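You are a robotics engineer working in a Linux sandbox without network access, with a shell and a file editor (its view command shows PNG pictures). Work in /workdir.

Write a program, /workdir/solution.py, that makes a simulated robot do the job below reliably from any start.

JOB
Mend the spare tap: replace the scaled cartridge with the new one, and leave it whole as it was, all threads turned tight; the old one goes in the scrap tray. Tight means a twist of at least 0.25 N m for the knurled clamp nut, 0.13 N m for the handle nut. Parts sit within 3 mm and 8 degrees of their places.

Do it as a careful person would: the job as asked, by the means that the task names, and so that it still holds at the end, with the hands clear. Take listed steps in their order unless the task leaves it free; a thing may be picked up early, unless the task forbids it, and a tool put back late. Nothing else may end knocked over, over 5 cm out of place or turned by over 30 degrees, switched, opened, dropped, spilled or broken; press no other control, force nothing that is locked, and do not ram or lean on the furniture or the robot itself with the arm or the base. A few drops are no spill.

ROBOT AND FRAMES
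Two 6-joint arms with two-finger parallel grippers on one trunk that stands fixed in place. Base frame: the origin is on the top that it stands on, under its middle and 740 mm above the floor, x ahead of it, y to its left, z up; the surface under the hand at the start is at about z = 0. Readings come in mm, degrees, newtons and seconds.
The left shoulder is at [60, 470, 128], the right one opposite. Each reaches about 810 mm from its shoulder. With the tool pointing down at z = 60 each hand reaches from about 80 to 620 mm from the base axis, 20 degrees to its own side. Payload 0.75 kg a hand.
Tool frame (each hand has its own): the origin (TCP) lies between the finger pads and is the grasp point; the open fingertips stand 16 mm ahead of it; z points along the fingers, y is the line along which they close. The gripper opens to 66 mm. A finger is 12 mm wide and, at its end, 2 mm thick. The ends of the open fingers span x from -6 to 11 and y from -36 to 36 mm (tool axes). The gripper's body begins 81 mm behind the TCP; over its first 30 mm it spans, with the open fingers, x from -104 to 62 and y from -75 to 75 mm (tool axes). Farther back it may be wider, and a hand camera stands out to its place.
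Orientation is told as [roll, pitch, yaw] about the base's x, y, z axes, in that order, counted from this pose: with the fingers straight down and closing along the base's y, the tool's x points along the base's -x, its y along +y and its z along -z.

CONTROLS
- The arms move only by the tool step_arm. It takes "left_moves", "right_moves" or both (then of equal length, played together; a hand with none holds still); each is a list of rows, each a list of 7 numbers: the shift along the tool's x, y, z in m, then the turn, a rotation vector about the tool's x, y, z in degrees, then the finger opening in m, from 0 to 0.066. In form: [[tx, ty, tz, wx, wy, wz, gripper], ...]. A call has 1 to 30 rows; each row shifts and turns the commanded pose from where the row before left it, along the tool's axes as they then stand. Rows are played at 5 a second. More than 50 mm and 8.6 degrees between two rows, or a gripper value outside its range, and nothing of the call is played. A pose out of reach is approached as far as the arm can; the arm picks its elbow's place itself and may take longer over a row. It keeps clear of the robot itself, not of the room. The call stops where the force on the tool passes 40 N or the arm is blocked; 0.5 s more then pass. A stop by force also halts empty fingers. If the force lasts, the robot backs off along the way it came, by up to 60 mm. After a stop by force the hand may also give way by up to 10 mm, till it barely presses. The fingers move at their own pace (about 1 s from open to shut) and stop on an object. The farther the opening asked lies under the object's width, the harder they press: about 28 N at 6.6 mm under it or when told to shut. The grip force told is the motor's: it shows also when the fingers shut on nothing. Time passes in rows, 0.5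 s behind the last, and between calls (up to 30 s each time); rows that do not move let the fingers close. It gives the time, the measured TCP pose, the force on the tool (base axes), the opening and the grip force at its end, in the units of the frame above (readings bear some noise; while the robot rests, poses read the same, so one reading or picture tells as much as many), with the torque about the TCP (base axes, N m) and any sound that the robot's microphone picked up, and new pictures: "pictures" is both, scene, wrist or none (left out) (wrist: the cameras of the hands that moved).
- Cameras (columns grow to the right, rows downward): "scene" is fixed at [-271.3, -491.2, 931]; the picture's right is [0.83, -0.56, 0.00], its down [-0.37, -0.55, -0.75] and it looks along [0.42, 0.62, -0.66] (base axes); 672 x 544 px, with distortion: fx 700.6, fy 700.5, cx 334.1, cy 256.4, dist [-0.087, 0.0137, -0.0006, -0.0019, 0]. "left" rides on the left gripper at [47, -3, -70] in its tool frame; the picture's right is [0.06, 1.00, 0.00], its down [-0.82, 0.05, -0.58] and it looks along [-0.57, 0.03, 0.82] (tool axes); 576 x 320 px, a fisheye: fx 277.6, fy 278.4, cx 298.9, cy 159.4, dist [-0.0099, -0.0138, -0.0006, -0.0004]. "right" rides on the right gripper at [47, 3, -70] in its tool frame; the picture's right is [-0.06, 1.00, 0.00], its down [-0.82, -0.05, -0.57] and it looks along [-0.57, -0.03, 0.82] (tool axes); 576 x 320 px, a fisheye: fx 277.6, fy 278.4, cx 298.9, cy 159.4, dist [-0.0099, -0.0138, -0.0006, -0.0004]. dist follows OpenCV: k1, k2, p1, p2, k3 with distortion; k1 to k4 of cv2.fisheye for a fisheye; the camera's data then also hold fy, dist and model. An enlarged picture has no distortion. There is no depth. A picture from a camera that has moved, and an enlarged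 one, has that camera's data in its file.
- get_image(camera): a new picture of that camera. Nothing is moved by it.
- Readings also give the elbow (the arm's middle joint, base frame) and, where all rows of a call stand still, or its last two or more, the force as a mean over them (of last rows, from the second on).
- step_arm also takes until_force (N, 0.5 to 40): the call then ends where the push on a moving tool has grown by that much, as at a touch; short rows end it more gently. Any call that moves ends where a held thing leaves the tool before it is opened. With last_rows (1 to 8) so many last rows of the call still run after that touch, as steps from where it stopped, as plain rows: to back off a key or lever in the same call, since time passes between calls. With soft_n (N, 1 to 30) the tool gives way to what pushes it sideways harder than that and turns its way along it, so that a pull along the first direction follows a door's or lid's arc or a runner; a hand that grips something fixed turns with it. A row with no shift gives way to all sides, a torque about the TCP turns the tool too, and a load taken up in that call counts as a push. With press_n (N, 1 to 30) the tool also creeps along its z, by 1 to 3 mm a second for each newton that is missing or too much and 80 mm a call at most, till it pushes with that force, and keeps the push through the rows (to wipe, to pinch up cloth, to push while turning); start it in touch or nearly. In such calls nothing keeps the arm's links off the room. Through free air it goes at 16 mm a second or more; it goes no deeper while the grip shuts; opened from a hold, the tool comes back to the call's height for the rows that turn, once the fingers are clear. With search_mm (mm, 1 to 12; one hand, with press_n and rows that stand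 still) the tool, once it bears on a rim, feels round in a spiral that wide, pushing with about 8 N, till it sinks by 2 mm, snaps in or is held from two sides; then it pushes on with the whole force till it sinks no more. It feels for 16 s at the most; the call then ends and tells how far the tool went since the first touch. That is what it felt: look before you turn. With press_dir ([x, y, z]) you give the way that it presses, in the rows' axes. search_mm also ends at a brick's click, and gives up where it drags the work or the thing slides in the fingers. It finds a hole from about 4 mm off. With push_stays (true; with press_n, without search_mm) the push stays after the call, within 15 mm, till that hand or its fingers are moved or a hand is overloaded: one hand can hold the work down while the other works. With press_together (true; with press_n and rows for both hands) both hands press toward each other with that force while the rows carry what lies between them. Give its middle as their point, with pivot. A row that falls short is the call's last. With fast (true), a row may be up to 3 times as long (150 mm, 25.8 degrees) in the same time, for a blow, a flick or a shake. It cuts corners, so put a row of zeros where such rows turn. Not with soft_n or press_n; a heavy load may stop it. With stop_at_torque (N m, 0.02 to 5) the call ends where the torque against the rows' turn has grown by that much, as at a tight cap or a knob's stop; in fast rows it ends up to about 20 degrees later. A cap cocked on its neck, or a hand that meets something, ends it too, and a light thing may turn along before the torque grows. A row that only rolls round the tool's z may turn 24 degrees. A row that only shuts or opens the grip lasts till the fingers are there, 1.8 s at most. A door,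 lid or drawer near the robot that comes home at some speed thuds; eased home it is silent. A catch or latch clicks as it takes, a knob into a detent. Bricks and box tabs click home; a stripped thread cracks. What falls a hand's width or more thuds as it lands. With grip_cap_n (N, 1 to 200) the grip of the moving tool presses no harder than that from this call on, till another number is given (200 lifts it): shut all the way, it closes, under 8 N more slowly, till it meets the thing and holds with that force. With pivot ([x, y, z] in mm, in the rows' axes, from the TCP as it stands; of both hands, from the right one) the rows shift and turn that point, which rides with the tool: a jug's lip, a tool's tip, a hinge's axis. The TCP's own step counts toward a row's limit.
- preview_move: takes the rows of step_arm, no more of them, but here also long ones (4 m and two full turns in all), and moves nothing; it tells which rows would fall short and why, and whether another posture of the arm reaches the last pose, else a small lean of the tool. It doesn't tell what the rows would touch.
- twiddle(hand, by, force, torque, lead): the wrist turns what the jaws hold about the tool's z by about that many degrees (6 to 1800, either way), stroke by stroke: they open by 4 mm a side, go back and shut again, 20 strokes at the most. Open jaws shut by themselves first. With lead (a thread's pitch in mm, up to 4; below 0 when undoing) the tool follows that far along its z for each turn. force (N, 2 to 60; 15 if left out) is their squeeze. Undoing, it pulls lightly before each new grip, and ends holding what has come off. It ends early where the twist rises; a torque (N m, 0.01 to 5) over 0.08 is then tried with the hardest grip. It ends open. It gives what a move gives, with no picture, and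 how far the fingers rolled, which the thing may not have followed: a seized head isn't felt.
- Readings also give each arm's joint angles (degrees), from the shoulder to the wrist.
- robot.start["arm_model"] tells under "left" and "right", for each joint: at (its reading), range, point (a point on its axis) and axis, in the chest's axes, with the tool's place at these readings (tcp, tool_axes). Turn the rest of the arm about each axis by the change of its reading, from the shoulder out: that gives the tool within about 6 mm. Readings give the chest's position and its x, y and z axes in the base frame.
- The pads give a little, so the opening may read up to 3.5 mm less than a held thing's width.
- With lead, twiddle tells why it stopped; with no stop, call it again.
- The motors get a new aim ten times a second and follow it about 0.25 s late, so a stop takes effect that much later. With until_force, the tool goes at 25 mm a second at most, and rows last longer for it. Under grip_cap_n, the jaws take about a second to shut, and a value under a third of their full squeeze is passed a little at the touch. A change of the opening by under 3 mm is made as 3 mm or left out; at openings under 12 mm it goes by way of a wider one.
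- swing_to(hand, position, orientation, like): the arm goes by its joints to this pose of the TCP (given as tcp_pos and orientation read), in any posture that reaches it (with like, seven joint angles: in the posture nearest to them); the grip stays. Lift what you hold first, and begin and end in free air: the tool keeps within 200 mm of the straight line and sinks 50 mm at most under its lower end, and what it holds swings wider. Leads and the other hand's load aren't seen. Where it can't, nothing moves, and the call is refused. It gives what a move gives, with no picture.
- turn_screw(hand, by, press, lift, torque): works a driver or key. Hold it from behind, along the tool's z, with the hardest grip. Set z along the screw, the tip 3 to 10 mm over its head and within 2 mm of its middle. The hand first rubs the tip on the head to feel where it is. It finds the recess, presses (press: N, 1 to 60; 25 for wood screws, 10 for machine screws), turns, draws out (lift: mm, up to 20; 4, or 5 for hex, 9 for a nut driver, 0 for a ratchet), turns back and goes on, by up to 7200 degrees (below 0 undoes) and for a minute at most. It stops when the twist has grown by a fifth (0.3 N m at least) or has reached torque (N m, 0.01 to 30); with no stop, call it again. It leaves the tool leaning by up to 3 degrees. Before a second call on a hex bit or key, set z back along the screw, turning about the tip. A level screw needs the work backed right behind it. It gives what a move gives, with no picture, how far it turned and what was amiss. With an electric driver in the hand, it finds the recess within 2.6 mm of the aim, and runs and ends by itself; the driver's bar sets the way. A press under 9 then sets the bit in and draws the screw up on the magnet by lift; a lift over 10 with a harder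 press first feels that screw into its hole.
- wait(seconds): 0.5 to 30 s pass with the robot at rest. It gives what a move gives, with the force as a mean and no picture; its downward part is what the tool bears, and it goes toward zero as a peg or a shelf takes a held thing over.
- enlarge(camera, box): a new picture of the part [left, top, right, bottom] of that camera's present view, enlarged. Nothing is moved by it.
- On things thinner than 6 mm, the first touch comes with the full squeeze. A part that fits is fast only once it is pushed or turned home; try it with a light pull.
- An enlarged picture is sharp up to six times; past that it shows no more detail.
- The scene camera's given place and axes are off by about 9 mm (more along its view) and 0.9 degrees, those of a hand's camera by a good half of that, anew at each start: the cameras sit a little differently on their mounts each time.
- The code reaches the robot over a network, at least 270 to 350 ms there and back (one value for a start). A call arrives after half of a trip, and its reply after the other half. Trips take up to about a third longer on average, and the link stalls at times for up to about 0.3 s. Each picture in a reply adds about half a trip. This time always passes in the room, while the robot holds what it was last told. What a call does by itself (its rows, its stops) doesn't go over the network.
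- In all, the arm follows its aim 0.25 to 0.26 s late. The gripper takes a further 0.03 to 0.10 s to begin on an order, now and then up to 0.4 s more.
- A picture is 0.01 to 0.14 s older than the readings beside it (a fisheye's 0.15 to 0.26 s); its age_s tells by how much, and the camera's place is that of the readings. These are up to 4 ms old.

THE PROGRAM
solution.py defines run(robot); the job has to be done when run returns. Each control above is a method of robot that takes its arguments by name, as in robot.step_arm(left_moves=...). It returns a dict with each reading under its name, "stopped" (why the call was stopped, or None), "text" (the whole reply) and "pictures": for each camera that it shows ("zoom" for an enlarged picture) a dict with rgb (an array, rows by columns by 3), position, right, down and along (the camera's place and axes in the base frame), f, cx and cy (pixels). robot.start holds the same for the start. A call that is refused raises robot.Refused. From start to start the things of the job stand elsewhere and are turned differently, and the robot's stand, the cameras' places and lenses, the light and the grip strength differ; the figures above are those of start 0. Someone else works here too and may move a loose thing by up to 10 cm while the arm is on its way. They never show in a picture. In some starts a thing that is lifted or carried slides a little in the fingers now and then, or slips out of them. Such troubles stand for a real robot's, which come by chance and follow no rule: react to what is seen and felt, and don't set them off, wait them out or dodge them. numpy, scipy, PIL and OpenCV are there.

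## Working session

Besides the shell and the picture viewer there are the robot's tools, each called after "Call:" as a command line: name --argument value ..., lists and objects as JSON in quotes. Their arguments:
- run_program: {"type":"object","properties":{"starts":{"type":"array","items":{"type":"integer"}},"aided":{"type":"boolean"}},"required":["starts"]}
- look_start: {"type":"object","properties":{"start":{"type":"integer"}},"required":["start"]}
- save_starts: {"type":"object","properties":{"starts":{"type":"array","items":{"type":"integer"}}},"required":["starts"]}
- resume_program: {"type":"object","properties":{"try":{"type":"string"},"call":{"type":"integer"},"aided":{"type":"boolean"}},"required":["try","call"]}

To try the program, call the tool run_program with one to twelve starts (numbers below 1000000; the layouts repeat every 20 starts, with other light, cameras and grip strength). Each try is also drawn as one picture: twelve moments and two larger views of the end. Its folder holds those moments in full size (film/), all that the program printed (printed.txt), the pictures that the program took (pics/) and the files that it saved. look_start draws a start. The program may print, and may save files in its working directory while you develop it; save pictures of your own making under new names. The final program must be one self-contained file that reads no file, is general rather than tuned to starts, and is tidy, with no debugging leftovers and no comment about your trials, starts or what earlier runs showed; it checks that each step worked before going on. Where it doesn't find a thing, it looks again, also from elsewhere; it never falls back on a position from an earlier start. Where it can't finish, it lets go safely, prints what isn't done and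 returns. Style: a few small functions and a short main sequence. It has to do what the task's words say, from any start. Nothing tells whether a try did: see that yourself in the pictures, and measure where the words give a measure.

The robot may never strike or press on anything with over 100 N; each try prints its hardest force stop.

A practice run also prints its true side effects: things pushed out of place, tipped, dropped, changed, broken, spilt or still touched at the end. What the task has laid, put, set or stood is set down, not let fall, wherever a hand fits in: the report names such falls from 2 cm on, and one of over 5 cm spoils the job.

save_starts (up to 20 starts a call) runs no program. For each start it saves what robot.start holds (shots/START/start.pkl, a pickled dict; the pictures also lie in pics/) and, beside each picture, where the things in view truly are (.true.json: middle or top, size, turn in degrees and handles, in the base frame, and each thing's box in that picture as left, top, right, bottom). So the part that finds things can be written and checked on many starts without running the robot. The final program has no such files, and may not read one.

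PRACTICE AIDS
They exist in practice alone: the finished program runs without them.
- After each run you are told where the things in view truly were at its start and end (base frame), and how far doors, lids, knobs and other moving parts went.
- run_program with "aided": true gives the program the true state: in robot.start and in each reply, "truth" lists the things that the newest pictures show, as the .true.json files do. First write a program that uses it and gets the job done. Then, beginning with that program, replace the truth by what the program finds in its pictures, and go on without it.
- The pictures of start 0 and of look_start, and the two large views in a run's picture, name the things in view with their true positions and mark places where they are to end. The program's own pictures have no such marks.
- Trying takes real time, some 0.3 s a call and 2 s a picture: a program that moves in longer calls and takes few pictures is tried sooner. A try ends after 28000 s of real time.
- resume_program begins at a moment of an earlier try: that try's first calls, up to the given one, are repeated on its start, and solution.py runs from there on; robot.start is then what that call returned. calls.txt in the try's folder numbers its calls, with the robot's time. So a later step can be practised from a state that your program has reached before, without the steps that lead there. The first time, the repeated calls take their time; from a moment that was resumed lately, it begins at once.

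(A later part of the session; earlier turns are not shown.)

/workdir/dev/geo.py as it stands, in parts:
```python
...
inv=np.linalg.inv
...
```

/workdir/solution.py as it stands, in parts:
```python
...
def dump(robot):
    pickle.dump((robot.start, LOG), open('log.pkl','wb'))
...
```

```bash
cd /workdir; cat > dev/c1_geometry.py <<'E'
import cv2
import numpy as np
from numpy.linalg import inv, norm
from scipy.optimize import least_squares
from scipy.spatial.transform import Rotation


class Trouble(Exception):
    """A step did not work."""


# ---------------------------------------------------------------- geometry (mm, degrees)

DOWN = np.diag([-1.0, 1.0, -1.0, 1.0])


def frame(x=0.0, y=0.0, z=0.0, rx=0.0, ry=0.0, rz=0.0):
    """The 4 x 4 pose with this shift and this rotation vector."""
    pose = np.eye(4)
    pose[:3, :3] = cv2.Rodrigues(np.radians([rx, ry, rz]))[0]
    pose[:3, 3] = x, y, z
    return pose


def numbers(pose):
    """The shift and the rotation vector of a pose."""
    return np.r_[pose[:3, 3], Rotation.from_matrix(pose[:3, :3]).as_rotvec(degrees=True)]


def from_axes(axes, origin):
    pose = np.eye(4)
    pose[:3, :3] = Rotation.from_matrix(np.array(axes, float).T).as_matrix()
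    pose[:3, 3] = origin
    return pose


def apply(pose, points):
    return np.asarray(points, float) @ pose[:3, :3].T + pose[:3, 3]


def heading(pose):
    return np.degrees(np.arctan2(-pose[0, 1], pose[1, 1]))


def lean(pose):
    return np.degrees(np.arccos(min(1.0, abs(pose[2, 2]))))


def wrap(angle, period=360.0):
    return (angle + period / 2) % period - period / 2


def hanging(x, y, z, yaw=0.0):
    """The tool pose with the fingers straight down."""
    return frame(x, y, z, rz=yaw) @ DOWN


class View:
    """A picture with its lens and the pose of its camera."""

    def __init__(self, picture, pose=None, joints=None):
        self.rgb, self.lens, self.joints = picture["rgb"], picture, joints
        self.pose = from_axes([picture[k] for k in ("right", "down", "along")], picture["position"]) if pose is None else pose
        self.focal = np.array([picture["f"], picture.get("fy", picture["f"])])
        self.centre = np.array([picture["cx"], picture["cy"]])

    def project(self, points, pose=None):
        local = apply(inv(self.pose if pose is None else pose), points)
        flat, depth = local[..., :2], local[..., 2:]
        if self.lens.get("model") == "fisheye":
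            off = norm(flat, axis=-1, keepdims=True) + 1e-9
            angle = np.arctan2(off, depth)
            flat = flat / off * angle * np.polyval([*self.lens["dist"][::-1], 1], angle ** 2)
        else:
            flat = flat / np.maximum(depth, 1e-3)
            if "dist" in self.lens:
                flat = flat * np.polyval([*self.lens["dist"][1::-1], 1], np.minimum((flat ** 2).sum(-1, keepdims=True), 2))
        return flat * self.focal + self.centre

    def sights(self, pixels):
        """The directions of pixels in the camera's own axes."""
        flat = ((np.asarray(pixels, float) - self.centre) / self.focal).reshape(-1, 1, 2)
        if "dist" in self.lens:
            model = cv2.fisheye if self.lens["model"] == "fisheye" else cv2
            flat = model.undistortPoints(flat, np.eye(3), np.array(self.lens["dist"], float))
        return np.c_[flat[:, 0], np.ones(len(flat))]

    def on_level(self, pixels, z):
        return meet_level(self.pose, self.sights(pixels), z)

    def plan(self, corner, size, z, step):
        """The picture as a plan of the level z; rows run along y."""
        x, y = np.meshgrid(corner[0] + step * np.arange(size[0]), corner[1] + step * np.arange(size[1]))
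        pixels = self.project(np.dstack([x, y, np.full(x.shape, float(z))])).astype(np.float32)
        return cv2.remap(self.rgb, pixels[..., 0], pixels[..., 1], cv2.INTER_CUBIC)


def meet_level(camera, sights, z):
    rays = sights @ camera[:3, :3].T
    return camera[:3, 3] + rays * ((z - camera[2, 3]) / rays[:, 2:])

E
cat > dev/c2_arm.py <<'E'

# ---------------------------------------------------------------- the arm

JOINTS = [0, 1, 3, 4, 5, 6]
SAG = np.array([0, -0.7, -1.1, 0, 0.55, 0])                # aim minus angle, under the arm's own weight
FRICTION = np.array([0.17, 0.48, 0.42, 0.12, 0.15, 0.25])  # how far a joint trails its aim
OPEN = 66.0


class Arm:
    """One arm, steered by its true pose: the readings, corrected by joint offsets that are found on the spot."""

    def __init__(self, robot, side):
        self.robot, self.side = robot, side
        model = robot.start["arm_model"][side]
        chest = from_axes(robot.start["chest axes"], robot.start["chest position"])
        self.home = np.array(model["at"])[JOINTS]
        self.limits = np.array(model["range"])[JOINTS]
        self.points = apply(chest, np.array(model["point"])[JOINTS])
        self.axes = np.array(model["axis"])[JOINTS] @ chest[:3, :3].T
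        self.axes /= norm(self.axes, axis=1, keepdims=True)
        self.tool = chest @ from_axes(model["tool_axes"], model["tcp"])
        self.offsets = np.zeros(6)
        self.opening = OPEN
        self.note(robot.start)
        self.aim = self.joints + SAG
        self.mount = inv(self.pose) @ View(robot.start["pictures"][side]).pose

    def forward(self, joints):
        """The tool pose at these joint angles, and its change per degree of each."""
        chain, points, axes = np.eye(4), [], []
        for point, axis, angle in zip(self.points, self.axes, joints - self.home):
            points.append(apply(chain, point))
            axes.append(chain[:3, :3] @ axis)
            turn = frame(0, 0, 0, *axis * angle)
            turn[:3, 3] = point - turn[:3, :3] @ point
            chain = chain @ turn
        pose = chain @ self.tool
        return pose, np.c_[np.radians(np.cross(axes, pose[:3, 3] - points)), axes].T

    def inverse(self, goal, joints):
        for _ in range(40):
            pose, slopes = self.forward(joints)
            miss = np.r_[goal[:3, 3] - pose[:3, 3], numbers(goal @ inv(pose))[3:]]
            if norm(miss) < 0.005:
                return joints
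            step = np.linalg.lstsq(slopes, miss, rcond=1e-4)[0]
            joints = joints + step / max(1.0, abs(step).max() / 25)
        raise Trouble("a pose is out of reach")

    def solve(self, goal):
        """The joint readings at which the tool truly has this pose."""
        seed = self.joints + self.offsets
        seed[5] += wrap(heading(goal) - heading(self.pose)) * -np.sign(self.forward(seed)[1][5, 5]) * -1
        joints = self.inverse(goal, seed) - self.offsets
        joints[5] = wrap(joints[5])
        if (joints < self.limits[:, 0] + 2).any() or (joints > self.limits[:, 1] - 2).any():
            raise Trouble("a pose is beyond a joint's range")
        return joints

    def note(self, reply):
        def get(name):
            return np.array(reply[f"{self.side}_{name}"], float)
        read = frame(*get("tcp_pos"))
        read[:3, :3] = Rotation.from_euler("xyz", get("orientation"), degrees=True).as_matrix()
        self.joints = self.inverse(read @ DOWN, get("joint angles")[JOINTS])
        self.width, self.squeeze = float(get("grip_width")), float(get("grip_force"))
        self.force, self.moment = get("contact_force"), get("moment")
        self.reply = reply

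    @property
    def pose(self):
        return self.forward(self.joints + self.offsets)[0]

    def camera(self, joints):
        return self.forward(joints + self.offsets)[0] @ self.mount

    def play(self, aims, rest=1, **options):
        """Runs through these joint aims, a row for each, and rests."""
        rows = []
        for aim in aims:
            step = numbers(inv(self.forward(self.aim)[0]) @ self.forward(aim)[0])
            rows.append([*(step[:3] / 1000).tolist(), *step[3:].tolist(), self.opening / 1000])
            self.aim = aim
        rows += [[0, 0, 0, 0, 0, 0, self.opening / 1000]] * rest
        for first in range(0, len(rows), 30):
            self.note(self.robot.step_arm(**{f"{self.side}_moves": rows[first:first + 30]}, **options))
            if self.reply["stopped"]:
                self.aim = self.joints + SAG
                return False
        return True

    def line(self, goal, pace):
        """Joint angles along the straight way to a pose, at most pace mm apart."""
        start, end = self.pose, self.solve(goal)
        turn = abs(end - self.joints)
        count = int(max(norm(goal[:3, 3] - start[:3, 3]) / pace, (turn[5] + turn[0] + turn[3] + abs((end - self.joints)[[1, 2, 4]].sum())) / 7.5)) + 1
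        way = []
        for share in np.arange(1, count + 1) / count:
            joints = self.joints + share * (end - self.joints) + self.offsets
            pose = self.forward(joints)[0]
            pose[:3, 3] = start[:3, 3] + share * (goal[:3, 3] - start[:3, 3])
            way.append(self.inverse(pose, joints) - self.offsets)
        return way

    def move(self, goal, pace=30.0, **options):
        """Goes to a pose through free air, with each joint's aim led by its friction."""
        lead, last, aims = self.aim - self.joints - SAG, self.joints, []
        for joints in self.line(goal, pace):
            moving = abs(joints - last) > 0.04
            lead = np.where(moving, FRICTION * np.sign(joints - last), lead)
            last = np.where(moving, joints, last)
            aims.append(joints + SAG + lead)
        if not self.play(aims, **options):
            raise Trouble(f"the arm was stopped: {self.reply['stopped']}")
        self.aim = self.joints + SAG + np.clip(self.aim - self.joints - SAG, -FRICTION, FRICTION)

    def settle(self, goal, within=0.4, pace=30.0, tries=10):
        """Goes to a pose and corrects till the readings agree."""
        for _ in range(tries):
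            self.move(goal, pace)
            miss = numbers(inv(goal) @ self.pose)
            if norm(miss * [1, 1, 0.6, 1, 1, 0.6]) < within:
                break
        return miss

    def grip(self, opening, **options):
        self.opening = float(np.clip(opening, 0, OPEN))
        self.play([], rest=2, **options)

    def look(self):
        picture = self.robot.get_image(camera=self.side)["pictures"][self.side]
        return View(picture, self.camera(self.joints), self.joints)

    def zoom(self, box):
        picture = self.robot.enlarge(camera=self.side, box=[int(round(edge)) for edge in box])["pictures"]["zoom"]
        return View(picture, self.camera(self.joints), self.joints)

E
cat > dev/dbg.py <<'E'

import pickle, sys, traceback
np.set_printoptions(precision=2, suppress=True, linewidth=160)
KEEP={}
class Spy:
    def __init__(s,robot): s.r=robot; s.start=robot.start; s.Refused=robot.Refused; s.n=0; s.log=[]; s.verbose=True
    def __getattr__(s,name):
        f=getattr(s.r,name)
        def g(**k):
            r=f(**k); s.n+=1
            s.log.append((name,k,{a:b for a,b in r.items() if a!='pictures'}))
            extra=[l for l in r['text'].split('\n') if l and not l.startswith(('t:','left_','right_','chest','pictures')) and 'joints allow' not in l and 'of its own' not in l]
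            if extra and s.verbose: print('  #',s.n,name,extra)
            return r
        return g
def state(a,tag,ref=None):
    p=a.pose if ref is None else inv(ref)@a.pose
    print(tag,'n',a.robot.n,'t',a.reply.get('t'),'p',p[:3,3],'tilt',numbers(frame(rz=-heading(p))@p@DOWN)[3:5],'yaw %.1f'%heading(p),'F',a.force,'M',a.moment,'w',a.width,a.squeeze,'lag',a.aim-a.joints-SAG)
def truth(r,name):
    for t in r.get('truth',[]):
        if t['name']==name: return t
def run(robot):
    sys.stdout=open('out.txt','w'); spy=Spy(robot)
    try: main(spy)
    except Exception: traceback.print_exc(file=sys.stdout)
    finally:
        pickle.dump((robot.start,spy.log,{k:plain(v) for k,v in KEEP.items()}),open('log.pkl','wb')); sys.stdout.close(); sys.stdout=sys.__stdout__
def plain(v):
    if isinstance(v,View): return ('View',v.lens,v.pose,v.joints)
    if isinstance(v,list): return [plain(x) for x in v]
    return v
E
cat > dev/e3.py <<'E'
def main(robot):
    import os
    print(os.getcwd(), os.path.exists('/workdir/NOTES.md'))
    a=Arm(robot,'left')
    c=truth(robot.start,'handle nut')['centre']
    a.move(hanging(*a.pose[:2,3],320))
    rng=np.random.default_rng(0)
    for i in range(8):
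        g=hanging(c[0]+rng.uniform(-30,30),c[1]+rng.uniform(-30,30),rng.uniform(225,290),rng.uniform(-90,90))
        for k in range(8):
            a.move(g); print(i,k,numbers(inv(g)@a.pose), a.solve(g)-a.joints)
    g=hanging(300,430,150)
    a.move(hanging(300,430,280)); a.settle(g)
    for z in (100,60,50,40,35):
        g=hanging(300,430,z); a.move(g,pace=10); print(z,numbers(inv(g)@a.pose))
    V=[]
    a.move(hanging(300,430,120))
    for w in (66,45,25,0):
        a.grip(w); a.play([],rest=4); V.append(a.look()); V.append(a.zoom([190,60,430,300])); print(a.width)
    KEEP['V']=V
    a.move(hanging(300,430,30),pace=10)
    j0=a.joints.copy(); aim0=a.aim.copy()
    for k in range(22):
        d=np.linalg.solve(a.forward(a.joints)[1],[0,0,-2,0,0,0])
        a.play([a.aim+d],rest=2); state(a,'push')
        if a.force[2]>25: break
E
cat dev/c1_geometry.py dev/c2_arm.py dev/dbg.py dev/e3.py > solution.py
```

```text
(no output)
```

Call:
run_program --starts '[0]' --aided true

```text
start 0: the program ran to its end; ended at 166 s after 109 calls; force stops 0; side effects: none; picture: runs/006_start0/film.png
truly, at the start (base frame, mm): new cartridge middle [69.0, 69.0, 41.0], turned -1.0 degrees; tap handle middle [270.0, 237.0, 154.0], turned -180.0 degrees; dome cover middle [270.0, 202.0, 117.0], turned 180.0 degrees; handle nut middle [270.0, 203.0, 174.0], turned -180.0 degrees; scrap top [287.0, -13.0, 4.0], turned 125.0 degrees; water filter base middle [270.0, -518.0, 34.0], turned -90.0 degrees; housing seal middle [405.0, -427.0, 19.0], turned -90.0 degrees; housing seal middle [405.0, -517.0, 19.0], turned -90.0 degrees; sediment cartridge middle [305.0, -282.0, 50.0], turned -90.0 degrees; seal rest middle [405.0, -517.0, 8.0], turned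 -90.0 degrees; carbon cartridge middle [205.0, -282.0, 50.0], turned -90.0 degrees; mineral cartridge middle [405.0, -282.0, 50.0], turned -90.0 degrees; housing seal middle [405.0, -607.0, 19.0], turned -90.0 degrees; spare tap body middle [270.0, 243.0, 58.0], turned 180.0 degrees; leaflet middle [576.0, -517.0, 133.0], turned -90.0 degrees; flow knob middle [325.0, -203.0, 13.0], turned -90.0 degrees
truly, at the end (base frame, mm): new cartridge middle [69.0, 69.0, 41.0], turned -1.0 degrees; tap handle middle [270.0, 237.0, 154.0], turned -180.0 degrees; dome cover middle [270.0, 202.0, 117.0], turned 180.0 degrees; handle nut middle [270.0, 203.0, 174.0], turned -180.0 degrees; scrap top [287.0, -13.0, 4.0], turned 125.0 degrees; spare tap body middle [270.0, 243.0, 58.0], turned 180.0 degrees; water filter base middle [270.0, -518.0, 34.0], turned -90.0 degrees; housing seal middle [405.0, -427.0, 19.0], turned -90.0 degrees; housing seal middle [405.0, -517.0, 19.0], turned -90.0 degrees; sediment cartridge middle [305.0, -282.0, 50.0], turned -90.0 degrees; seal rest middle [405.0, -517.0, 8.0], turned -90.0 degrees; carbon cartridge middle [205.0, -282.0, 50.0], turned -90.0 degrees; mineral cartridge middle [405.0, -282.0, 50.0], turned -90.0 degrees; housing seal middle [405.0, -607.0, 19.0], turned -90.0 degrees; leaflet middle [576.0, -517.0, 133.0], turned -90.0 degrees; leaflet middle [524.0, 92.0, 133.0], turned -97.0 degrees
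```

```bash
cd /workdir; cat $(ls -d runs/*/ | tail -1)out.txt
```

```text
/workdir/runs/006_start0 True
0 0 [-2.21  0.37  0.96  0.5  -0.3   0.58] [ 0.17 -0.42  0.31 -0.58  0.06  0.75]
0 1 [-1.18 -0.18  2.26  0.    0.3  -0.02] [-0.23 -0.33 -0.04  0.17  0.12 -0.25]
0 2 [-0.25 -0.63  0.16 -0.    0.1   0.07] [-0.14 -0.03 -0.    0.06 -0.06 -0.06]
0 3 [ 0.22 -0.21  0.06 -0.    0.1   0.07] [-0.04  0.   -0.02  0.06 -0.07  0.04]
0 4 [ 0.2   0.29  0.26  0.2  -0.1   0.08] [ 0.18 -0.02 -0.02 -0.22  0.01  0.26]
0 5 [ 0.4   0.2   0.06  0.2  -0.2   0.08] [ 0.22  0.07 -0.1  -0.28  0.07  0.3 ]
0 6 [ 0.32 -0.1  -1.74 -0.2   0.1  -0.12] [-0.11  0.08  0.23  0.22 -0.29 -0.23]
0 7 [ 0.48  0.61 -0.14 -0.   -0.1  -0.03] [ 0.16  0.06 -0.05 -0.06  0.07  0.13]
1 0 [ 0.33  0.07  0.33 -0.1  -0.    0.01] [-0.06 -0.04 -0.01  0.   -0.04 -0.05]
1 1 [-0.41 -0.45 -1.07  0.4   0.    0.01] [ 0.08  0.16  0.03 -0.02  0.21  0.08]
1 2 [-0.34 -0.38 -1.47  0.4  -0.   -0.09] [ 0.06  0.16  0.1  -0.01  0.14 -0.03]
1 3 [-0.37  1.32 -0.17 -0.4  -0.    0.01] [ 0.06 -0.02  0.05  0.01 -0.43  0.07]
1 4 [-0.18  0.95  0.63 -0.4   0.   -0.09] [ 0.03 -0.07 -0.04  0.01 -0.29 -0.06]
1 5 [-0.46 -1.15  0.43  0.2  -0.1   0.21] [ 0.02 -0.08  0.    0.09  0.28  0.24]
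1 6 [-0.09 -0.96 -0.67  0.4  -0.1   0.11] [-0.04  0.07  0.05  0.09  0.29  0.08]
1 7 [ 0.15 -0.48 -0.77  0.3  -0.1  -0.29] [-0.08  0.09  0.04  0.09  0.17 -0.36]
2 0 [ 0.5  -0.41  0.03  0.3   0.1  -0.41] [ 0.1  -0.06  0.05 -0.16 -0.27 -0.33]
2 1 [ 0.4  -0.51 -0.27  0.1   0.2   0.39] [-0.06 -0.03  0.08  0.06 -0.27  0.34]
2 2 [-0.   -0.22 -0.17 -0.    0.1   0.19] [-0.07 -0.03  0.06  0.07 -0.11  0.13]
2 3 [-0.   -0.22 -0.47 -0.1  -0.1  -0.01] [-0.04  0.11 -0.02  0.01  0.06 -0.04]
2 4 [ 0.3  -0.41  0.53  0.2  -0.2  -0.01] [ 0.15  0.12 -0.24 -0.29  0.13  0.11]
2 5 [ 0.3  -0.32  0.83  0.2  -0.   -0.01] [ 0.09  0.02 -0.18 -0.15  0.03  0.06]
2 6 [ 0.2  -0.32  0.73  0.2  -0.   -0.01] [ 0.07  0.   -0.14 -0.15  0.01  0.05]
2 7 [ 0.2  -0.02  0.33 -0.   -0.   -0.01] [ 0.02  0.04 -0.11 -0.    0.07  0.01]
3 0 [ 0.62  0.68 -0.67 -0.3  -0.1   0.02] [-0.04  0.18 -0.1   0.29  0.05  0.03]
3 1 [-0.57 -0.05  0.73 -0.1   0.2   0.02] [-0.08 -0.22  0.14  0.12 -0.11 -0.04]
3 2 [-1.12  0.08  1.13 -0.1   0.1   0.02] [-0.07 -0.25  0.1   0.11  0.06 -0.03]
3 3 [ 0.07 -0.71  1.23  0.1   0.5   0.02] [-0.08 -0.29  0.13 -0.04 -0.35 -0.07]
3 4 [-0.34 -0.62  1.23  0.1   0.3   0.12] [-0.06 -0.23  0.06 -0.07 -0.13  0.04]
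3 5 [ 0.49  0.13 -1.07 -0.   -0.2  -0.18] [ 0.04  0.2  -0.04 -0.02  0.04 -0.15]
3 6 [ 0.5   0.49 -1.37 -0.2  -0.2   0.12] [-0.01  0.2   0.01  0.18  0.01  0.14]
3 7 [ 0.35  0.16 -1.47 -0.1  -0.2  -0.48] [-0.01  0.16  0.08  0.08 -0.03 -0.48]
4 0 [-0.66 -1.78  1.28 -0.   -0.1  -0.32] [-0.21 -0.23  0.03  0.06  0.29 -0.52]
4 1 [ 0.77  0.65 -0.52  0.1   0.1  -0.22] [ 0.09  0.17 -0.1  -0.14 -0.09 -0.13]
4 2 [ 0.58  0.28 -0.92  0.2   0.    0.28] [ 0.08  0.19 -0.04 -0.16 -0.03  0.35]
4 3 [-0.37  0.21 -1.12  0.1  -0.3  -0.32] [ 0.01  0.16  0.03  0.09  0.12 -0.3 ]
4 4 [-0.15 -0.98  0.08  0.1   0.1   0.28] [-0.04 -0.15  0.16 -0.14 -0.04  0.24]
4 5 [-0.34 -0.52  0.08  0.   -0.   -0.02] [-0.04 -0.11  0.11 -0.   -0.   -0.05]
4 6 [-0.25  0.69  0.78 -0.2  -0.    0.28] [ 0.02 -0.03 -0.11  0.17  0.03  0.31]
4 7 [-0.01  0.84  0.58 -0.3   0.1  -0.32] [ 0.01 -0.07 -0.03  0.19 -0.16 -0.3 ]
5 0 [-0.83 -0.14 -1.41  0.1   0.2  -0.11] [ 0.26 -0.03  0.3  -0.21 -0.2   0.12]
5 1 [ 0.78 -0.45 -0.81  0.3   0.2  -0.11] [-0.01  0.1   0.04 -0.23  0.14 -0.14]
5 2 [ 1.05  0.35  0.09 -0.3  -0.1   0.19] [-0.25 -0.11  0.1   0.13 -0.29 -0.03]
5 3 [ 0.96  0.31  0.19 -0.2   0.1   0.29] [-0.11 -0.06  0.03 -0.08 -0.18  0.17]
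5 4 [ 0.16 -0.54 -0.21  0.2  -0.1  -0.11] [-0.08  0.03  0.    0.08  0.17 -0.18]
5 5 [ 0.16 -0.1  -0.41  0.1  -0.1  -0.11] [-0.08  0.05  0.02  0.09  0.04 -0.18]
5 6 [-0.51  0.8   0.99 -0.1   0.   -0.01] [ 0.09  0.1  -0.31  0.01  0.11  0.09]
5 7 [-0.47  0.71  0.79 -0.1   0.   -0.11] [ 0.08  0.08 -0.24  0.01  0.06 -0.02]
6 0 [ 0.03  0.12  1.12 -0.    0.3   0.05] [ 0.1   0.21 -0.47 -0.2   0.48  0.11]
6 1 [-0.39 -0.15 -0.58  0.1   0.2  -0.45] [ 0.09  0.16 -0.08 -0.06  0.13 -0.37]
6 2 [-0.49 -0.15 -1.08 -0.   -0.2  -0.05] [-0.   -0.1   0.32  0.14 -0.38 -0.03]
6 3 [-0.48  0.05 -1.08 -0.1  -0.1   0.15] [ 0.05 -0.07  0.29 -0.01 -0.36  0.2 ]
6 4 [ 0.61 -0.11  0.22  0.   -0.    0.05] [-0.05 -0.1   0.07  0.    0.02 -0.  ]
6 5 [ 0.6  -0.41  0.32  0.1   0.1  -0.15] [-0.02 -0.03 -0.02  0.01  0.2  -0.17]
6 6 [-0.21 -0.47  0.02 -0.1   0.1  -0.15] [ 0.16 -0.02  0.03 -0.14  0.01 -0.02]
6 7 [-1.59 -0.08  0.32 -0.1  -0.2   0.15] [ 0.15  0.09 -0.17  0.06 -0.14  0.31]
7 0 [-0.87 -1.31 -0.45  0.1  -0.1   0.41] [-0.1  -0.19  0.3  -0.04  0.02  0.3 ]
7 1 [-0.89  0.08  0.55  0.1   0.1   0.11] [ 0.17 -0.15  0.07 -0.14  0.04  0.25]
7 2 [ 0.18  1.29 -0.35 -0.1  -0.1  -0.39] [ 0.09  0.17 -0.12  0.14 -0.01 -0.28]
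7 3 [ 1.29 -0.07 -0.45  0.    0.    0.31] [-0.12  0.2  -0.14  0.   -0.06  0.19]
7 4 [-0.12 -0.41 -0.55  0.1   0.1   0.01] [ 0.03 -0.1   0.22 -0.14 -0.16  0.02]
7 5 [-0.6   0.3  -0.05 -0.1  -0.1  -0.39] [ 0.01 -0.05  0.07  0.14  0.02 -0.36]
7 6 [-0.06  0.63 -0.35 -0.1  -0.2  -0.09] [-0.01  0.13 -0.08  0.19  0.08 -0.08]
7 7 [ 0.09  0.15 -0.25  0.1  -0.1  -0.09] [ 0.04  0.11 -0.08 -0.04  0.1  -0.06]
100 [-0.3  1.3  0.3 -0.  -0.1 -0.4]
60 [-0.3  1.3 -0.6  0.   0.1 -0.1]
50 [-1.6 -0.9  1.2  0.   0.1  0. ]
40 [ 0.6 -0.6  2.5 -0.   0.1  0.1]
35 [ 0.5 -0.7  2.2 -0.   0.3  0.2]
  # 85 get_image ['taken']
66.0
  # 89 get_image ['taken']
45.1
  # 93 get_image ['taken']
25.0
  # 97 get_image ['taken']
0.0
push n 100 t 152.2 p [301.8 429.7  28.7] tilt [ 0. -0.] yaw 0.3 F [ 1.5 -0.4  3.3] M [-0.02  0.18  0.02] w 0.0 22.2 lag [-0.17  0.27  0.34  0.12  0.14 -0.25]
push n 101 t 153.7 p [302.  429.7  27.4] tilt [-0. -0.] yaw 0.3 F [ 1.3 -0.6  3.8] M [-0.04  0.15  0.07] w 0.0 22.3 lag [-0.16  0.35  0.44  0.12 -0.03 -0.24]
push n 102 t 155.2 p [302.1 429.7  25.6] tilt [ 0. -0.] yaw 0.3 F [ 0.6 -0.3  3.8] M [-0.01  0.19  0.06] w 0.0 21.7 lag [-0.15  0.36  0.48  0.12 -0.08 -0.23]
push n 103 t 156.7 p [300.9 429.9  23.3] tilt [ 0. -0.] yaw 0.3 F [1.4 0.3 2.8] M [0.   0.18 0.04] w 0.0 21.6 lag [-0.15  0.52  0.22  0.12  0.02 -0.23]
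push n 104 t 158.2 p [301.8 429.7  21.1] tilt [-0.  0.] yaw 0.3 F [0.8 0.3 2.1] M [-0.01  0.18  0.04] w 0.0 22.3 lag [-0.17  0.32  0.38  0.12  0.04 -0.25]
push n 105 t 159.7 p [302.2 429.6  18.1] tilt [-0.  0.] yaw 0.3 F [ 0.3 -0.3  2.5] M [0.03 0.16 0.04] w 0.0 22.0 lag [-0.17  0.08  0.39  0.12  0.28 -0.25]
push n 106 t 161.2 p [301.8 430.   16.8] tilt [ 0. -0.] yaw 0.3 F [ 0.6 -0.3  3.5] M [0.01 0.13 0.04] w 0.0 22.3 lag [-0.1   0.28  0.35  0.12  0.12 -0.18]
push n 107 t 162.7 p [301.7 429.7  16.2] tilt [ 0. -0.] yaw 0.3 F [-0.2 -0.4 11.3] M [-0.01  0.26 -0.04] w 0.0 22.2 lag [-0.17  0.53  0.44  0.12 -0.22 -0.25]
push n 108 t 164.2 p [301.7 429.7  16.1] tilt [-0.  0.] yaw 0.3 F [-4.8  0.2 23.6] M [0.   0.42 0.03] w 0.0 22.2 lag [-0.17  0.86  0.58  0.12 -0.69 -0.25]
push n 109 t 165.8 p [301.7 429.7  16.1] tilt [-0.  -0.1] yaw 0.3 F [-8.7  0.4 35.7] M [ 0.01  0.55 -0.01] w 0.0 21.7 lag [-0.18  1.26  0.65  0.14 -1.07 -0.28]
```

```bash
cd /workdir; cat > dev/off.py <<'E'
import sys,pickle,glob,os
ns={}
src=''.join(open(f).read() for f in sorted(glob.glob('/workdir/dev/c[0-9]_*.py')))
exec(compile(src,'core','exec'),globals())
np.set_printoptions(precision=2, suppress=True, linewidth=160)
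def unplain(v):
    if isinstance(v,tuple) and len(v)==4 and isinstance(v[0],str) and v[0]=='View': return View(v[1],v[2],v[3])
    if isinstance(v,list): return [unplain(x) for x in v]
    return v
def load(run):
    st,log,K=pickle.load(open(f'/workdir/runs/{run}/log.pkl','rb')); return st,log,{k:unplain(v) for k,v in K.items()}
def save(name,im): cv2.imwrite(f'/workdir/tmp/{name}.png',im[...,::-1] if im.ndim==3 else im)
class Fake:
    def __init__(s,st): s.start=st
def tile(ims,n=3,size=None):
    if size: ims=[cv2.resize(i,(size,int(i.shape[0]*size/i.shape[1])),interpolation=cv2.INTER_AREA) for i in ims]
    h=max(i.shape[0] for i in ims); w=max(i.shape[1] for i in ims)
    out=np.zeros((h*((len(ims)+n-1)//n),w*n,3),np.uint8)
    for k,i in enumerate(ims): out[k//n*h:k//n*h+i.shape[0],k%n*w:k%n*w+i.shape[1]]=i
    return out
E
cat > tmp/t.py <<'E'
exec(open('dev/off.py').read())
st,log,K=load('006_start0')
save('a',tile([(255*(v.rgb/255.)**0.6).astype(np.uint8) for v in K['V'][1::2]],2))
E
python3 tmp/t.py
```

```text
(no output)
```

View /workdir/tmp/a.png

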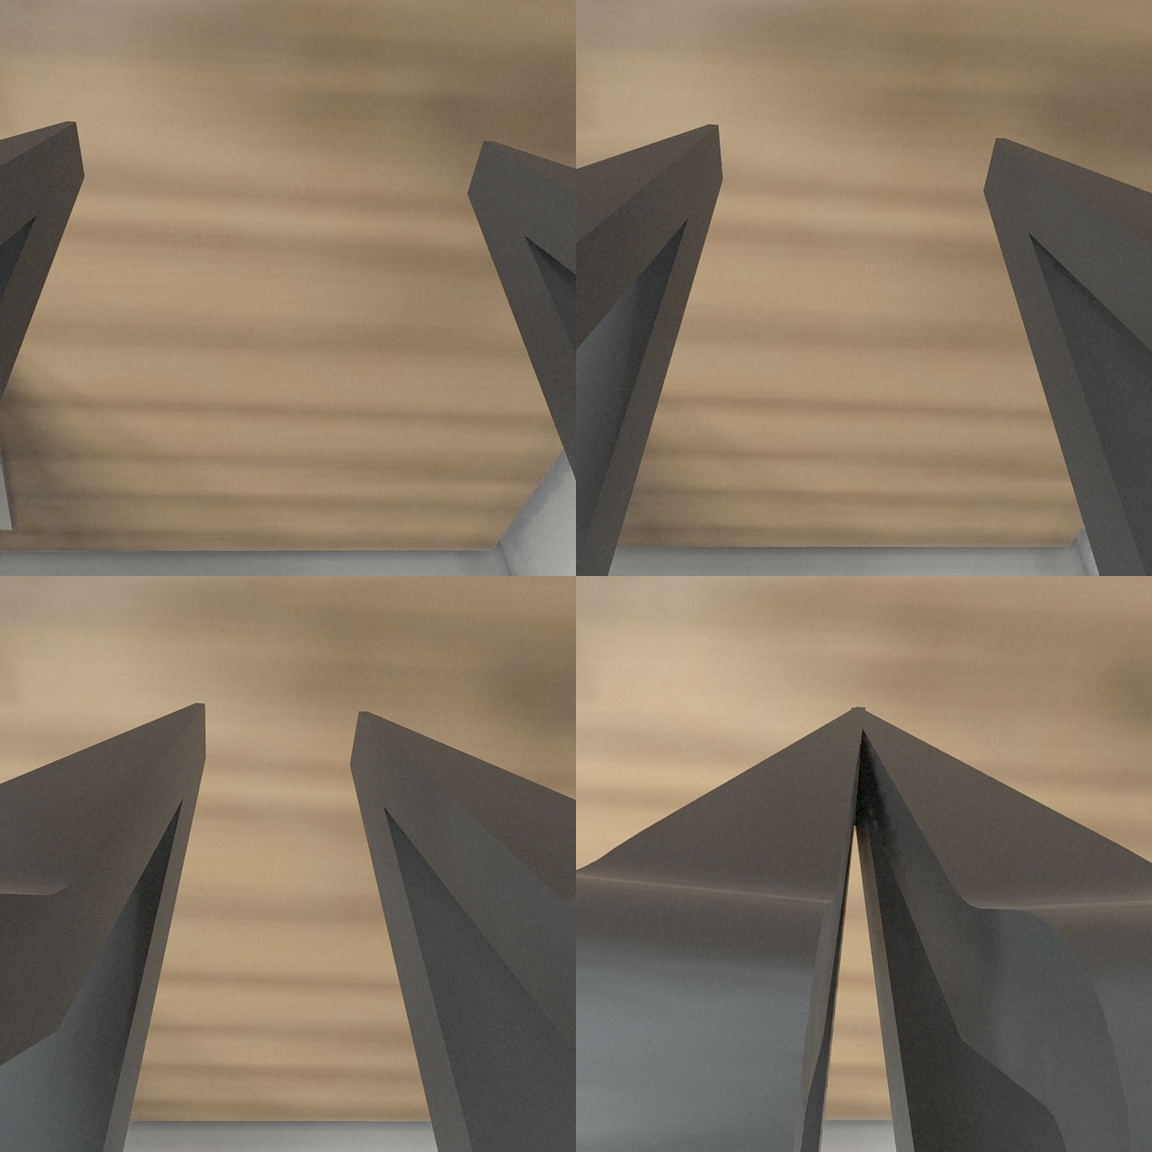

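```bash
cd /workdir; sed -i 's/^FRICTION = .*/FRICTION = np.array([0.12, 0.36, 0.3, 0.08, 0.1, 0.15])  # how far a joint trails its aim/' dev/c2_arm.py
cat > dev/c3_edges.py <<'E'

# ---------------------------------------------------------------- fitting outlines to pictures

def polyline(corners, spacing=0.7):
    """Short pieces (first point, second point) along a chain of corners."""
    pieces = []
    for a, b in zip(np.array(corners, float)[:-1], np.array(corners, float)[1:]):
        count = int(norm(b - a) / spacing) + 1
        points = a + (b - a) * (np.arange(count)[:, None] + 0.5) / count
        pieces.append(np.stack([points, points + (b - a) / norm(b - a) * 0.05], axis=1))
    return np.concatenate(pieces)


def sample(image, pixels):
    pixels = pixels.astype(np.float32)
    return cv2.remap(image, pixels[..., 0], pixels[..., 1], cv2.INTER_LINEAR, borderMode=cv2.BORDER_REPLICATE)


def across(view, pieces):
    """Where pieces of an outline lie in a picture, their normals there, and which of them are in it."""
    pixels = view.project(pieces)
    along = pixels[:, 1] - pixels[:, 0]
    normals = along[:, ::-1] * [1, -1] / (norm(along, axis=1, keepdims=True) + 1e-9)
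    inside = ((pixels[:, 0] > 3) & (pixels[:, 0] < np.array(view.rgb.shape[1::-1]) - 4)).all(axis=1)
    return pixels[:, 0], normals, inside


def tones(view):
    if not hasattr(view, "tones"):
        view.tones = cv2.GaussianBlur(np.log(view.rgb.astype(np.float32) + 12), (0, 0), 1.0)
    return view.tones


def nearest_edges(view, pieces, reach):
    """For each piece, the strongest edge within reach pixels: its place, its normal and a weight from 0 to 1."""
    pixels, normals, inside = across(view, pieces)
    steps = np.arange(-reach - 1, reach + 1.1, 0.5)
    line = pixels[:, None] + steps[:, None] * normals[:, None]
    side = normals[:, None, ::-1] * [1, -1]
    profile = sum(sample(tones(view), line + shift * side) for shift in (-1.5, 0, 1.5)) / 3
    slope = norm(profile[:, 2:] - profile[:, :-2], axis=2)
    left, mid, right = slope[:, :-2], slope[:, 1:-1], slope[:, 2:]
    peak = (mid >= left) & (mid > right)
    best = (np.minimum(mid, 0.15) * peak * np.exp(-0.5 * (steps[2:-2] / (0.7 * reach)) ** 2)).argmax(axis=1)
    left, mid, right, peak = (a[np.arange(len(best)), best] for a in (left, mid, right, peak))
    shift = steps[2:-2][best] + np.clip(0.25 * (right - left) / (2 * mid - left - right + 1e-9), -0.5, 0.5)
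    return pixels + shift[:, None] * normals, normals, inside * peak * np.clip((mid - 0.012) / 0.05, 0, 1)


def fit_edges(views, outline, guess, spread, reaches=(12, 6, 4, 2.5)):
    """Varies the numbers in guess till outline(numbers, view) lies on edges; gives them and the share that does."""
    guess = found = np.array(guess, float)
    for reach in reaches:
        edges = [nearest_edges(view, outline(found, view), reach) for view in views]

        def misses(values):
            return [((view.project(outline(values, view)[:, 0]) - pixels) * normals).sum(axis=1)
                    for view, (pixels, normals, _) in zip(views, edges)]
        weights = np.concatenate([edge[2] for edge in edges])
        for _ in range(4):
            miss = np.concatenate(misses(found))
            slopes = np.array([(np.concatenate(misses(found + step)) - miss) / 0.02 for step in 0.02 * np.eye(len(found))]).T
            trust = weights / (1 + (miss / (0.3 * reach)) ** 2) ** 2 / 8
            prior = np.diag(1 / np.array(spread, float) ** 2)
            found = found - np.linalg.solve(slopes.T @ (trust[:, None] * slopes) + prior,
                                            slopes.T @ (trust * miss) + prior @ (found - guess))
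    return found, np.mean(weights * (abs(np.concatenate(misses(found))) < 1.2))

E
cat > dev/c4_slab.py <<'E'

# ---------------------------------------------------------------- the granite slab as a calibration target

SLAB_TOP = 30.0
PLAN_STEP, PLAN_SIZE, PATCH = 0.5, 600, 14


class Slab:
    """The speckles of the tap's slab: they calibrate the arm and tell where the hand camera is."""

    def __init__(self, middle):
        self.corner = np.array(middle[:2]) - PLAN_STEP * PLAN_SIZE / 2
        self.height = SLAB_TOP
        self.patches = {}

    def grain(self, view):
        """A plan of the slab's level with even contrast, and where it shows speckles."""
        plan = view.plan(self.corner, (PLAN_SIZE, PLAN_SIZE), self.height, PLAN_STEP)
        grey = np.log(cv2.cvtColor(plan, cv2.COLOR_RGB2GRAY).astype(np.float32) + 15)
        detail = cv2.GaussianBlur(grey, (0, 0), 1) - cv2.GaussianBlur(grey, (0, 0), 5)
        busy = cv2.blur((abs(detail) > 0.035).astype(np.float32), (2 * PATCH + 1,) * 2)
        whole = cv2.erode(plan.max(axis=2), np.ones((2 * PATCH + 9,) * 2)) > 0
        return detail / np.sqrt(cv2.GaussianBlur(detail ** 2, (0, 0), 8) + 1e-3), (busy > 0.55) & whole

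    def cut(self, view, spacing):
        grain, speckled = self.grain(view)
        spots = range(60, PLAN_SIZE - 60, spacing)
        return {(x, y): grain[y - PATCH:y + PATCH + 1, x - PATCH:x + PATCH + 1] for x in spots for y in spots if speckled[y, x]}

    def points(self, cells):
        cells = np.array(cells, float).reshape(-1, 2)
        return np.c_[self.corner + PLAN_STEP * cells, np.full(len(cells), self.height)]

    @staticmethod
    def match(patches, grain, reach):
        """The cells of the patches that are found in a plan, where they are found, and how well."""
        cells, places, scores = [], [], []
        for (x, y), patch in patches.items():
            half = PATCH + reach
            score = cv2.matchTemplate(grain[y - half:y + half + 1, x - half:x + half + 1], patch, cv2.TM_CCOEFF_NORMED)
            row, column = np.unravel_index(score.argmax(), score.shape)
            if score[row, column] > 0.72 and 0 < min(row, column) and max(row, column) < 2 * reach:
                peaks = score[row, column - 1:column + 2], score[row - 1:row + 2, column]
                fine = [(c - a) / (4 * b - 2 * a - 2 * c + 1e-9) for a, b, c in peaks]
                cells.append((x, y))
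                places.append((x + column - reach + fine[0], y + row - reach + fine[1]))
                scores.append(score[row, column])
        return cells, places, scores

    def pairs(self, views, reach, spacing):
        grains = [self.grain(view)[0] for view in views]
        for i, view in enumerate(views):
            patches = self.cut(view, spacing)
            for k in range(i + 1, len(views)):
                cells, places, _ = self.match(patches, grains[k], reach)
                if len(cells) >= 8:
                    yield (i, view.sights(view.project(self.points(cells))),
                           k, views[k].sights(views[k].project(self.points(places))))

    def calibrate(self, arm, views):
        """Finds the joint offsets and the camera mount with which all views show the speckles in the same places."""
        mount, spread = arm.mount, np.r_[0.3, 0.3, 6, 6, 4, 4, 0.7, 0.7, 5, np.tile([0.25] * 3 + [0.06] * 3, len(views))]
        found = np.zeros(len(spread))

        def cameras(values):
            arm.offsets = np.r_[0, values[:4], arm.offsets[5]]
            arm.mount = frame(*values[4:6], 0, *values[6:8]) @ mount
            self.height = SLAB_TOP + values[8]
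            return [arm.camera(view.joints) @ frame(*play) for view, play in zip(views, values[9:].reshape(-1, 6))]

        def misses(values):
            poses = cameras(values)
            return np.concatenate([(meet_level(poses[i], a, self.height) - meet_level(poses[k], b, self.height))[:, :2]
                                   for i, a, k, b in pairs])
        for reach, spacing, scales in ((44, 28, (10, 3, 1, 0.5)), (8, 14, (0.5, 0.2, 0.1))):
            pairs = list(self.pairs(views, reach, spacing))
            if len(pairs) < len(views):
                raise Trouble("too few views show the tap's slab")
            for scale in scales:
                miss = misses(found)
                trust = np.repeat(1 / (1 + (norm(miss, axis=1) / scale) ** 2) ** 2, 2) / max(scale, 0.2) ** 2
                slopes = np.array([(misses(found + step) - miss).ravel() / 0.01 for step in 0.01 * np.eye(len(found))]).T
                found = found - np.linalg.solve(slopes.T @ (trust[:, None] * slopes) + np.diag(spread ** -2.0),
                                                slopes.T @ (trust * miss.ravel()) + found / spread ** 2)
            for view, pose in zip(views, cameras(found)):
                view.pose = pose
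        self.found, self.miss = found, misses(found)
        if np.median(norm(self.miss, axis=1)) > 0.25:
            raise Trouble("the arm could not be calibrated")
        self.keep(views)

    def keep(self, views):
        """Keeps, for each cell, the patch that the other views confirm best."""
        grains, best = [self.grain(view)[0] for view in views], {}
        for i, view in enumerate(views):
            patches, support = self.cut(view, 12), {}
            for grain in grains[:i] + grains[i + 1:]:
                for cell, _, score in zip(*self.match(patches, grain, 2)):
                    support[cell] = support.get(cell, 0) + (score - 0.7) ** 2
            for cell, score in support.items():
                if score > best.get(cell, 0.03):
                    best[cell], self.patches[cell] = score, patches[cell]

    def locate(self, view):
        """The pose of a view's camera as the speckles tell it, or None."""
        view = View(view.lens, view.pose)
        for reach in (24, 4):
            cells, places, _ = self.match(self.patches, self.grain(view)[0], reach)
            if len(cells) < 25:
                return None
            points, pixels, guess = self.points(cells), view.project(self.points(places)), view.pose
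            fit = least_squares(lambda step: (view.project(points, guess @ frame(*step)) - pixels).ravel(),
                                np.zeros(6), loss="soft_l1", f_scale=0.1)
            view.pose = guess @ frame(*fit.x)
        self.count = len(cells)
        return view.pose if np.median(abs(fit.fun)) < 0.3 else None

E
cat > tmp/t.py <<'E'
exec(open('dev/off.py').read())
import time
for s in range(3):
    st,L=pickle.load(open(f'runs/005_start{s}/log.pkl','rb'))
    c=[t for t in st['truth'] if t['name']=='handle nut'][0]['centre']
    a=Arm(Fake(st),'left'); V=[]
    for l in L:
        if l[1]=='cal':
            a.note(l[3]); V.append(View(l[3]['pictures']['left'],a.camera(a.joints),a.joints))
    for idx in ([0,2,6,8,11,12,14,16,19,20],[0,1,5,7,22,23,25,26,28,31]):
        a=Arm(Fake(st),'left'); m0=a.mount
        W=[View(V[i].lens,a.camera(V[i].joints),V[i].joints) for i in idx]
        t=time.time(); S=Slab(c); S.calibrate(a,W)
        print(s,'t %.1f'%(time.time()-t),S.found[:9],len(S.miss),np.median(norm(S.miss,axis=1)),len(S.patches))
        E=[]
        for v in V[10:30]:
            p=S.locate(View(v.lens,a.camera(v.joints)))
            if p is not None: E.append(numbers(inv(a.forward(v.joints+a.offsets)[0])@p@inv(a.mount)))
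        print('   ',len(E),np.mean(E,0),np.std(E,0),'t %.1f'%(time.time()-t))
    pickle.dump((a.offsets,a.mount),open(f'tmp/cal{s}.pkl','wb'))
E
python3 tmp/t.py
```

```text
0 t 23.8 [ 0.17 -0.05 -2.12 -1.91  0.02 -4.27 -0.4  -0.16  6.29] 4846 0.08580614909587705 587
    20 [ 0.34  0.11 -0.01 -0.01 -0.07 -0.  ] [0.68 0.44 0.41 0.14 0.17 0.06] t 31.2
0 t 21.5 [ 0.01  0.09 -2.07 -1.76 -0.02 -3.56 -0.25 -0.34  8.63] 4453 0.07494703469197987 555
    20 [-0.   -0.53  0.05 -0.17  0.07 -0.05] [0.66 0.52 0.46 0.12 0.2  0.06] t 29.5
1 t 26.3 [ 0.17 -0.31  7.03 -1.77  2.66 -0.86 -0.46 -0.31 -1.4 ] 5847 0.10150838739598554 558
    20 [ 0.02  0.19 -0.09 -0.    0.01 -0.03] [1.2  1.27 0.44 0.14 0.15 0.07] t 34.5
1 t 20.0 [-0.35  0.02  7.17 -1.57  3.27 -0.88 -0.33 -0.45  0.47] 7210 0.08808310294359739 560
    20 [-0.79 -0.15 -0.01 -0.16  0.11 -0.07] [1.24 1.16 0.48 0.15 0.17 0.07] t 26.2
2 t 21.9 [-0.06 -0.01 -0.46 -1.32 -4.34 -2.34 -0.61  0.4   7.9 ] 4968 0.08955708039575523 587
    20 [ 0.01  0.15  0.12  0.   -0.03  0.  ] [0.45 0.51 0.21 0.12 0.12 0.03] t 29.1
2 t 22.3 [-0.13  0.14 -0.6  -1.44 -4.45 -1.83 -0.59  0.46  5.84] 5005 0.07406564400470568 569
    20 [ 0.17 -0.2   0.05 -0.   -0.01  0.02] [0.37 0.49 0.26 0.11 0.11 0.03] t 30.6
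```

```bash
cd /workdir; python3 - <<'E'
s=open('dev/c4_slab.py').read()
s=s.replace("np.r_[0.3, 0.3, 6, 6, 4, 4, 0.7, 0.7, 5, np.tile","np.r_[0.3, 0.3, 6, 6, 6, 3, 3, 0.7, 0.7, 5, np.tile")
s=s.replace("np.r_[0, values[:4], arm.offsets[5]]","np.r_[0, values[:5]]").replace("frame(*values[4:6], 0, *values[6:8])","frame(*values[5:7], 0, *values[7:9])").replace("values[8]","values[9]").replace("values[9:].reshape","values[10:].reshape")
open('dev/c4_slab.py','w').write(s)
E
cat > tmp/t.py <<'E'
exec(open('dev/off.py').read())
st,log,K=load('006_start0')
off,mount=pickle.load(open('tmp/cal0.pkl','rb'))
V=K['V'][1::2][:3]; Wd=[66,45.1,25]
# hand-picked corners: outer back, inner near tip, inner far tip, far edge back
pts={0:[[(0,140),(76,123),(84,177),(0,400)],[(575,168),(484,141),(468,193),(562,447)]],
     1:[[(0,169),(142,125),(146,180),(32,575)],[(575,193),(420,139),(408,191),(523,575)]],
     2:[[(0,208),(205,128),(205,184),(124,575)],[(575,224),(359,136),(351,188),(439,575)]]}
def res(x):
    M=frame(0,0,x[0],0,0,x[1])@mount; r=[]
    for i,v in enumerate(V):
        for k,s in enumerate((-1,1)):
            P=np.array([[x[2],s*(Wd[i]/2+x[3]),16],[x[4],s*(Wd[i]/2+x[5]),x[6]]])
            r+=list((v.project(P,M)-np.array(pts[i][k][1:3])).ravel())
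    return r
o=least_squares(res,[0,0,6,0,-6,0,16]); print(o.x,np.std(o.fun))
M=frame(0,0,o.x[0],0,0,o.x[1])@mount
for v,w in zip(V,Wd): v.pose=M; v.w=w
def outline(x,v):
    C=np.array([[x[0],x[1],-5],[x[2],x[3],x[4]],[x[5],x[6],16],[x[7],x[8],x[9]],[x[10],x[11],-20]])
    out=[]
    for s in (-1,1):
        c=(C+[0,v.w/2,0])*[1,s,1]
        for a,b,n in ((0,1,30),(2,3,20),(3,4,50)):
            t=(np.arange(n)[:,None]+0.5)/n; p=c[a]+t*(c[b]-c[a]); out.append(np.stack([p,p+(c[b]-c[a])*0.001],1))
    return apply(frame(0,0,x[12],0,0,x[13]),np.concatenate(out))
x=o.x
g=[10,10,x[2],2,16,x[2],x[3],x[4],x[5],x[6],-6,0,0,0]
f,q=fit_edges(V,outline,g,[3,3,1,1,.01,.3,.3,.3,.3,.3,3,3,1,1],reaches=(30,20,12,6,4,2.5)); print(f,q)
ims=[]
for v in V:
    im=v.rgb.copy()
    for p in v.project(outline(f,v)[:,0]): cv2.circle(im,tuple(int(round(c)) for c in p),1,(0,255,0),-1)
    ims.append(im)
save('a',tile(ims,3,450))
E
python3 tmp/t.py
```

```text
[ 5.57  0.4   9.64 -0.87  0.12 -0.86 15.78] 1.9833619977635424
[ 13.93  10.62   9.43   1.79  16.     9.64  -0.87   0.04  -1.02  15.77 -11.56   1.87  -0.04  -0.48] 0.4407067
```

View /workdir/tmp/a.png

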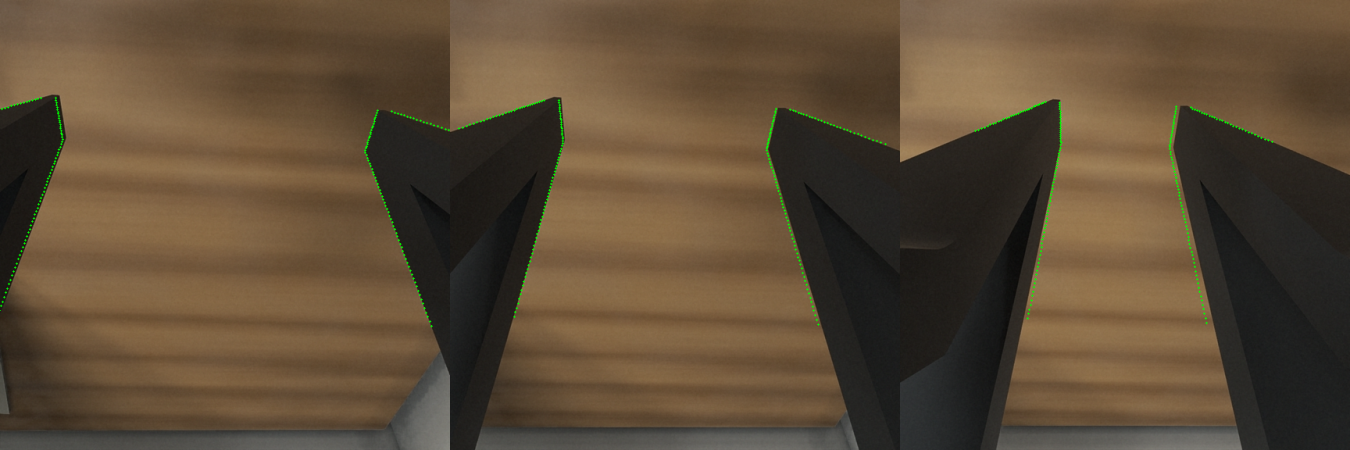

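```bash
cd /workdir; cat > tmp/t.py <<'E'
exec(open('dev/off.py').read())
st,log,K=load('006_start0')
off,mount=pickle.load(open('tmp/cal0.pkl','rb'))
V=K['V'][1::2][:3]; Wd=[66,45.1,25]
pts={0:[[(0,140),(68,122),(76,123),(84,177),(0,400)],[(575,168),(491,141),(484,141),(468,193),(562,447)]],
     1:[[(0,169),(134,124),(142,125),(146,180),(32,575)],[(575,193),(428,138),(420,139),(408,191),(523,575)]],
     2:[[(0,208),(197,127),(205,128),(205,184),(124,575)],[(575,224),(367,136),(359,136),(351,188),(439,575)]]}
def edge(v,a,b):
    a=np.array(a,float);b=np.array(b,float); t=np.linspace(0.12,0.85,40)[:,None]; p=a+t*(b-a); n=(b-a)[::-1]*[1,-1]/norm(b-a)
    s=np.arange(-6,6.1,0.25); g=sample(v.rgb[...,0].astype(np.float32),p[:,None]+s[:,None]*n); d=abs(np.diff(g,axis=1))**2
    return p+((d*(s[1:]-0.125)).sum(1)/d.sum(1))[:,None]*n
def ln(p):
    c=p.mean(0); n=np.linalg.svd(p-c)[2][1]; return np.r_[n,-n@c]
for k,s in enumerate((-1,1)):
    Ls=[[edge(v,pts[i][k][a],pts[i][k][a+1]) for a in (0,2,3)] for i,v in enumerate(V)]
    C=[]
    for L in Ls:
        l=[ln(p) for p in L]; c=[np.cross(l[0],l[1]),np.cross(l[1],l[2])]; C.append([x[:2]/x[2] for x in c])
    C=np.array(C); print(C.reshape(3,4))
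    for j in range(2):
        o=least_squares(lambda x:np.concatenate([v.project([x[0],s*w/2+x[1],x[2]],mount)-C[i,j] for i,(v,w) in enumerate(zip(V,Wd))]),[0,0,16]); print(s,j,o.x,o.fun)
print(numbers(mount), V[0].focal, V[0].centre,[ (l[2].get('left_grip_width')) for l in log[80:99]])
E
python3 tmp/t.py
```

```text
[[ 75.1  118.2   84.25 176.09]
 [141.59 120.63 146.51 178.68]
 [204.69 122.59 205.42 181.19]]
-1 0 [ 8.88  0.58 13.55] [ 0.12 -1.21 -0.1  -0.1  -0.01  1.32]
-1 1 [-1.73  0.78 13.46] [ 0.1  -0.46 -0.16  0.02  0.06  0.44]
[[483.96 137.88 466.79 192.9 ]
 [420.11 134.71 406.82 190.29]
 [358.88 131.38 349.3  187.95]]
1 0 [ 9.12  0.37 13.34] [-0.12  0.14  0.24 -0.09 -0.12 -0.05]
1 1 [-1.34  0.44 13.22] [-0.12  0.41  0.21  0.06 -0.08 -0.47]
[ 47.07  -6.16 -69.17 -28.49 -26.54  83.66] [558. 558.] [256.7 231.1] [66.0, 66.0, 66.0, 66.0, None, None, 45.1, 45.1, None, None, 25.0, 25.0, None, None, 0.0, 0.0, None, None, 0.0]
```

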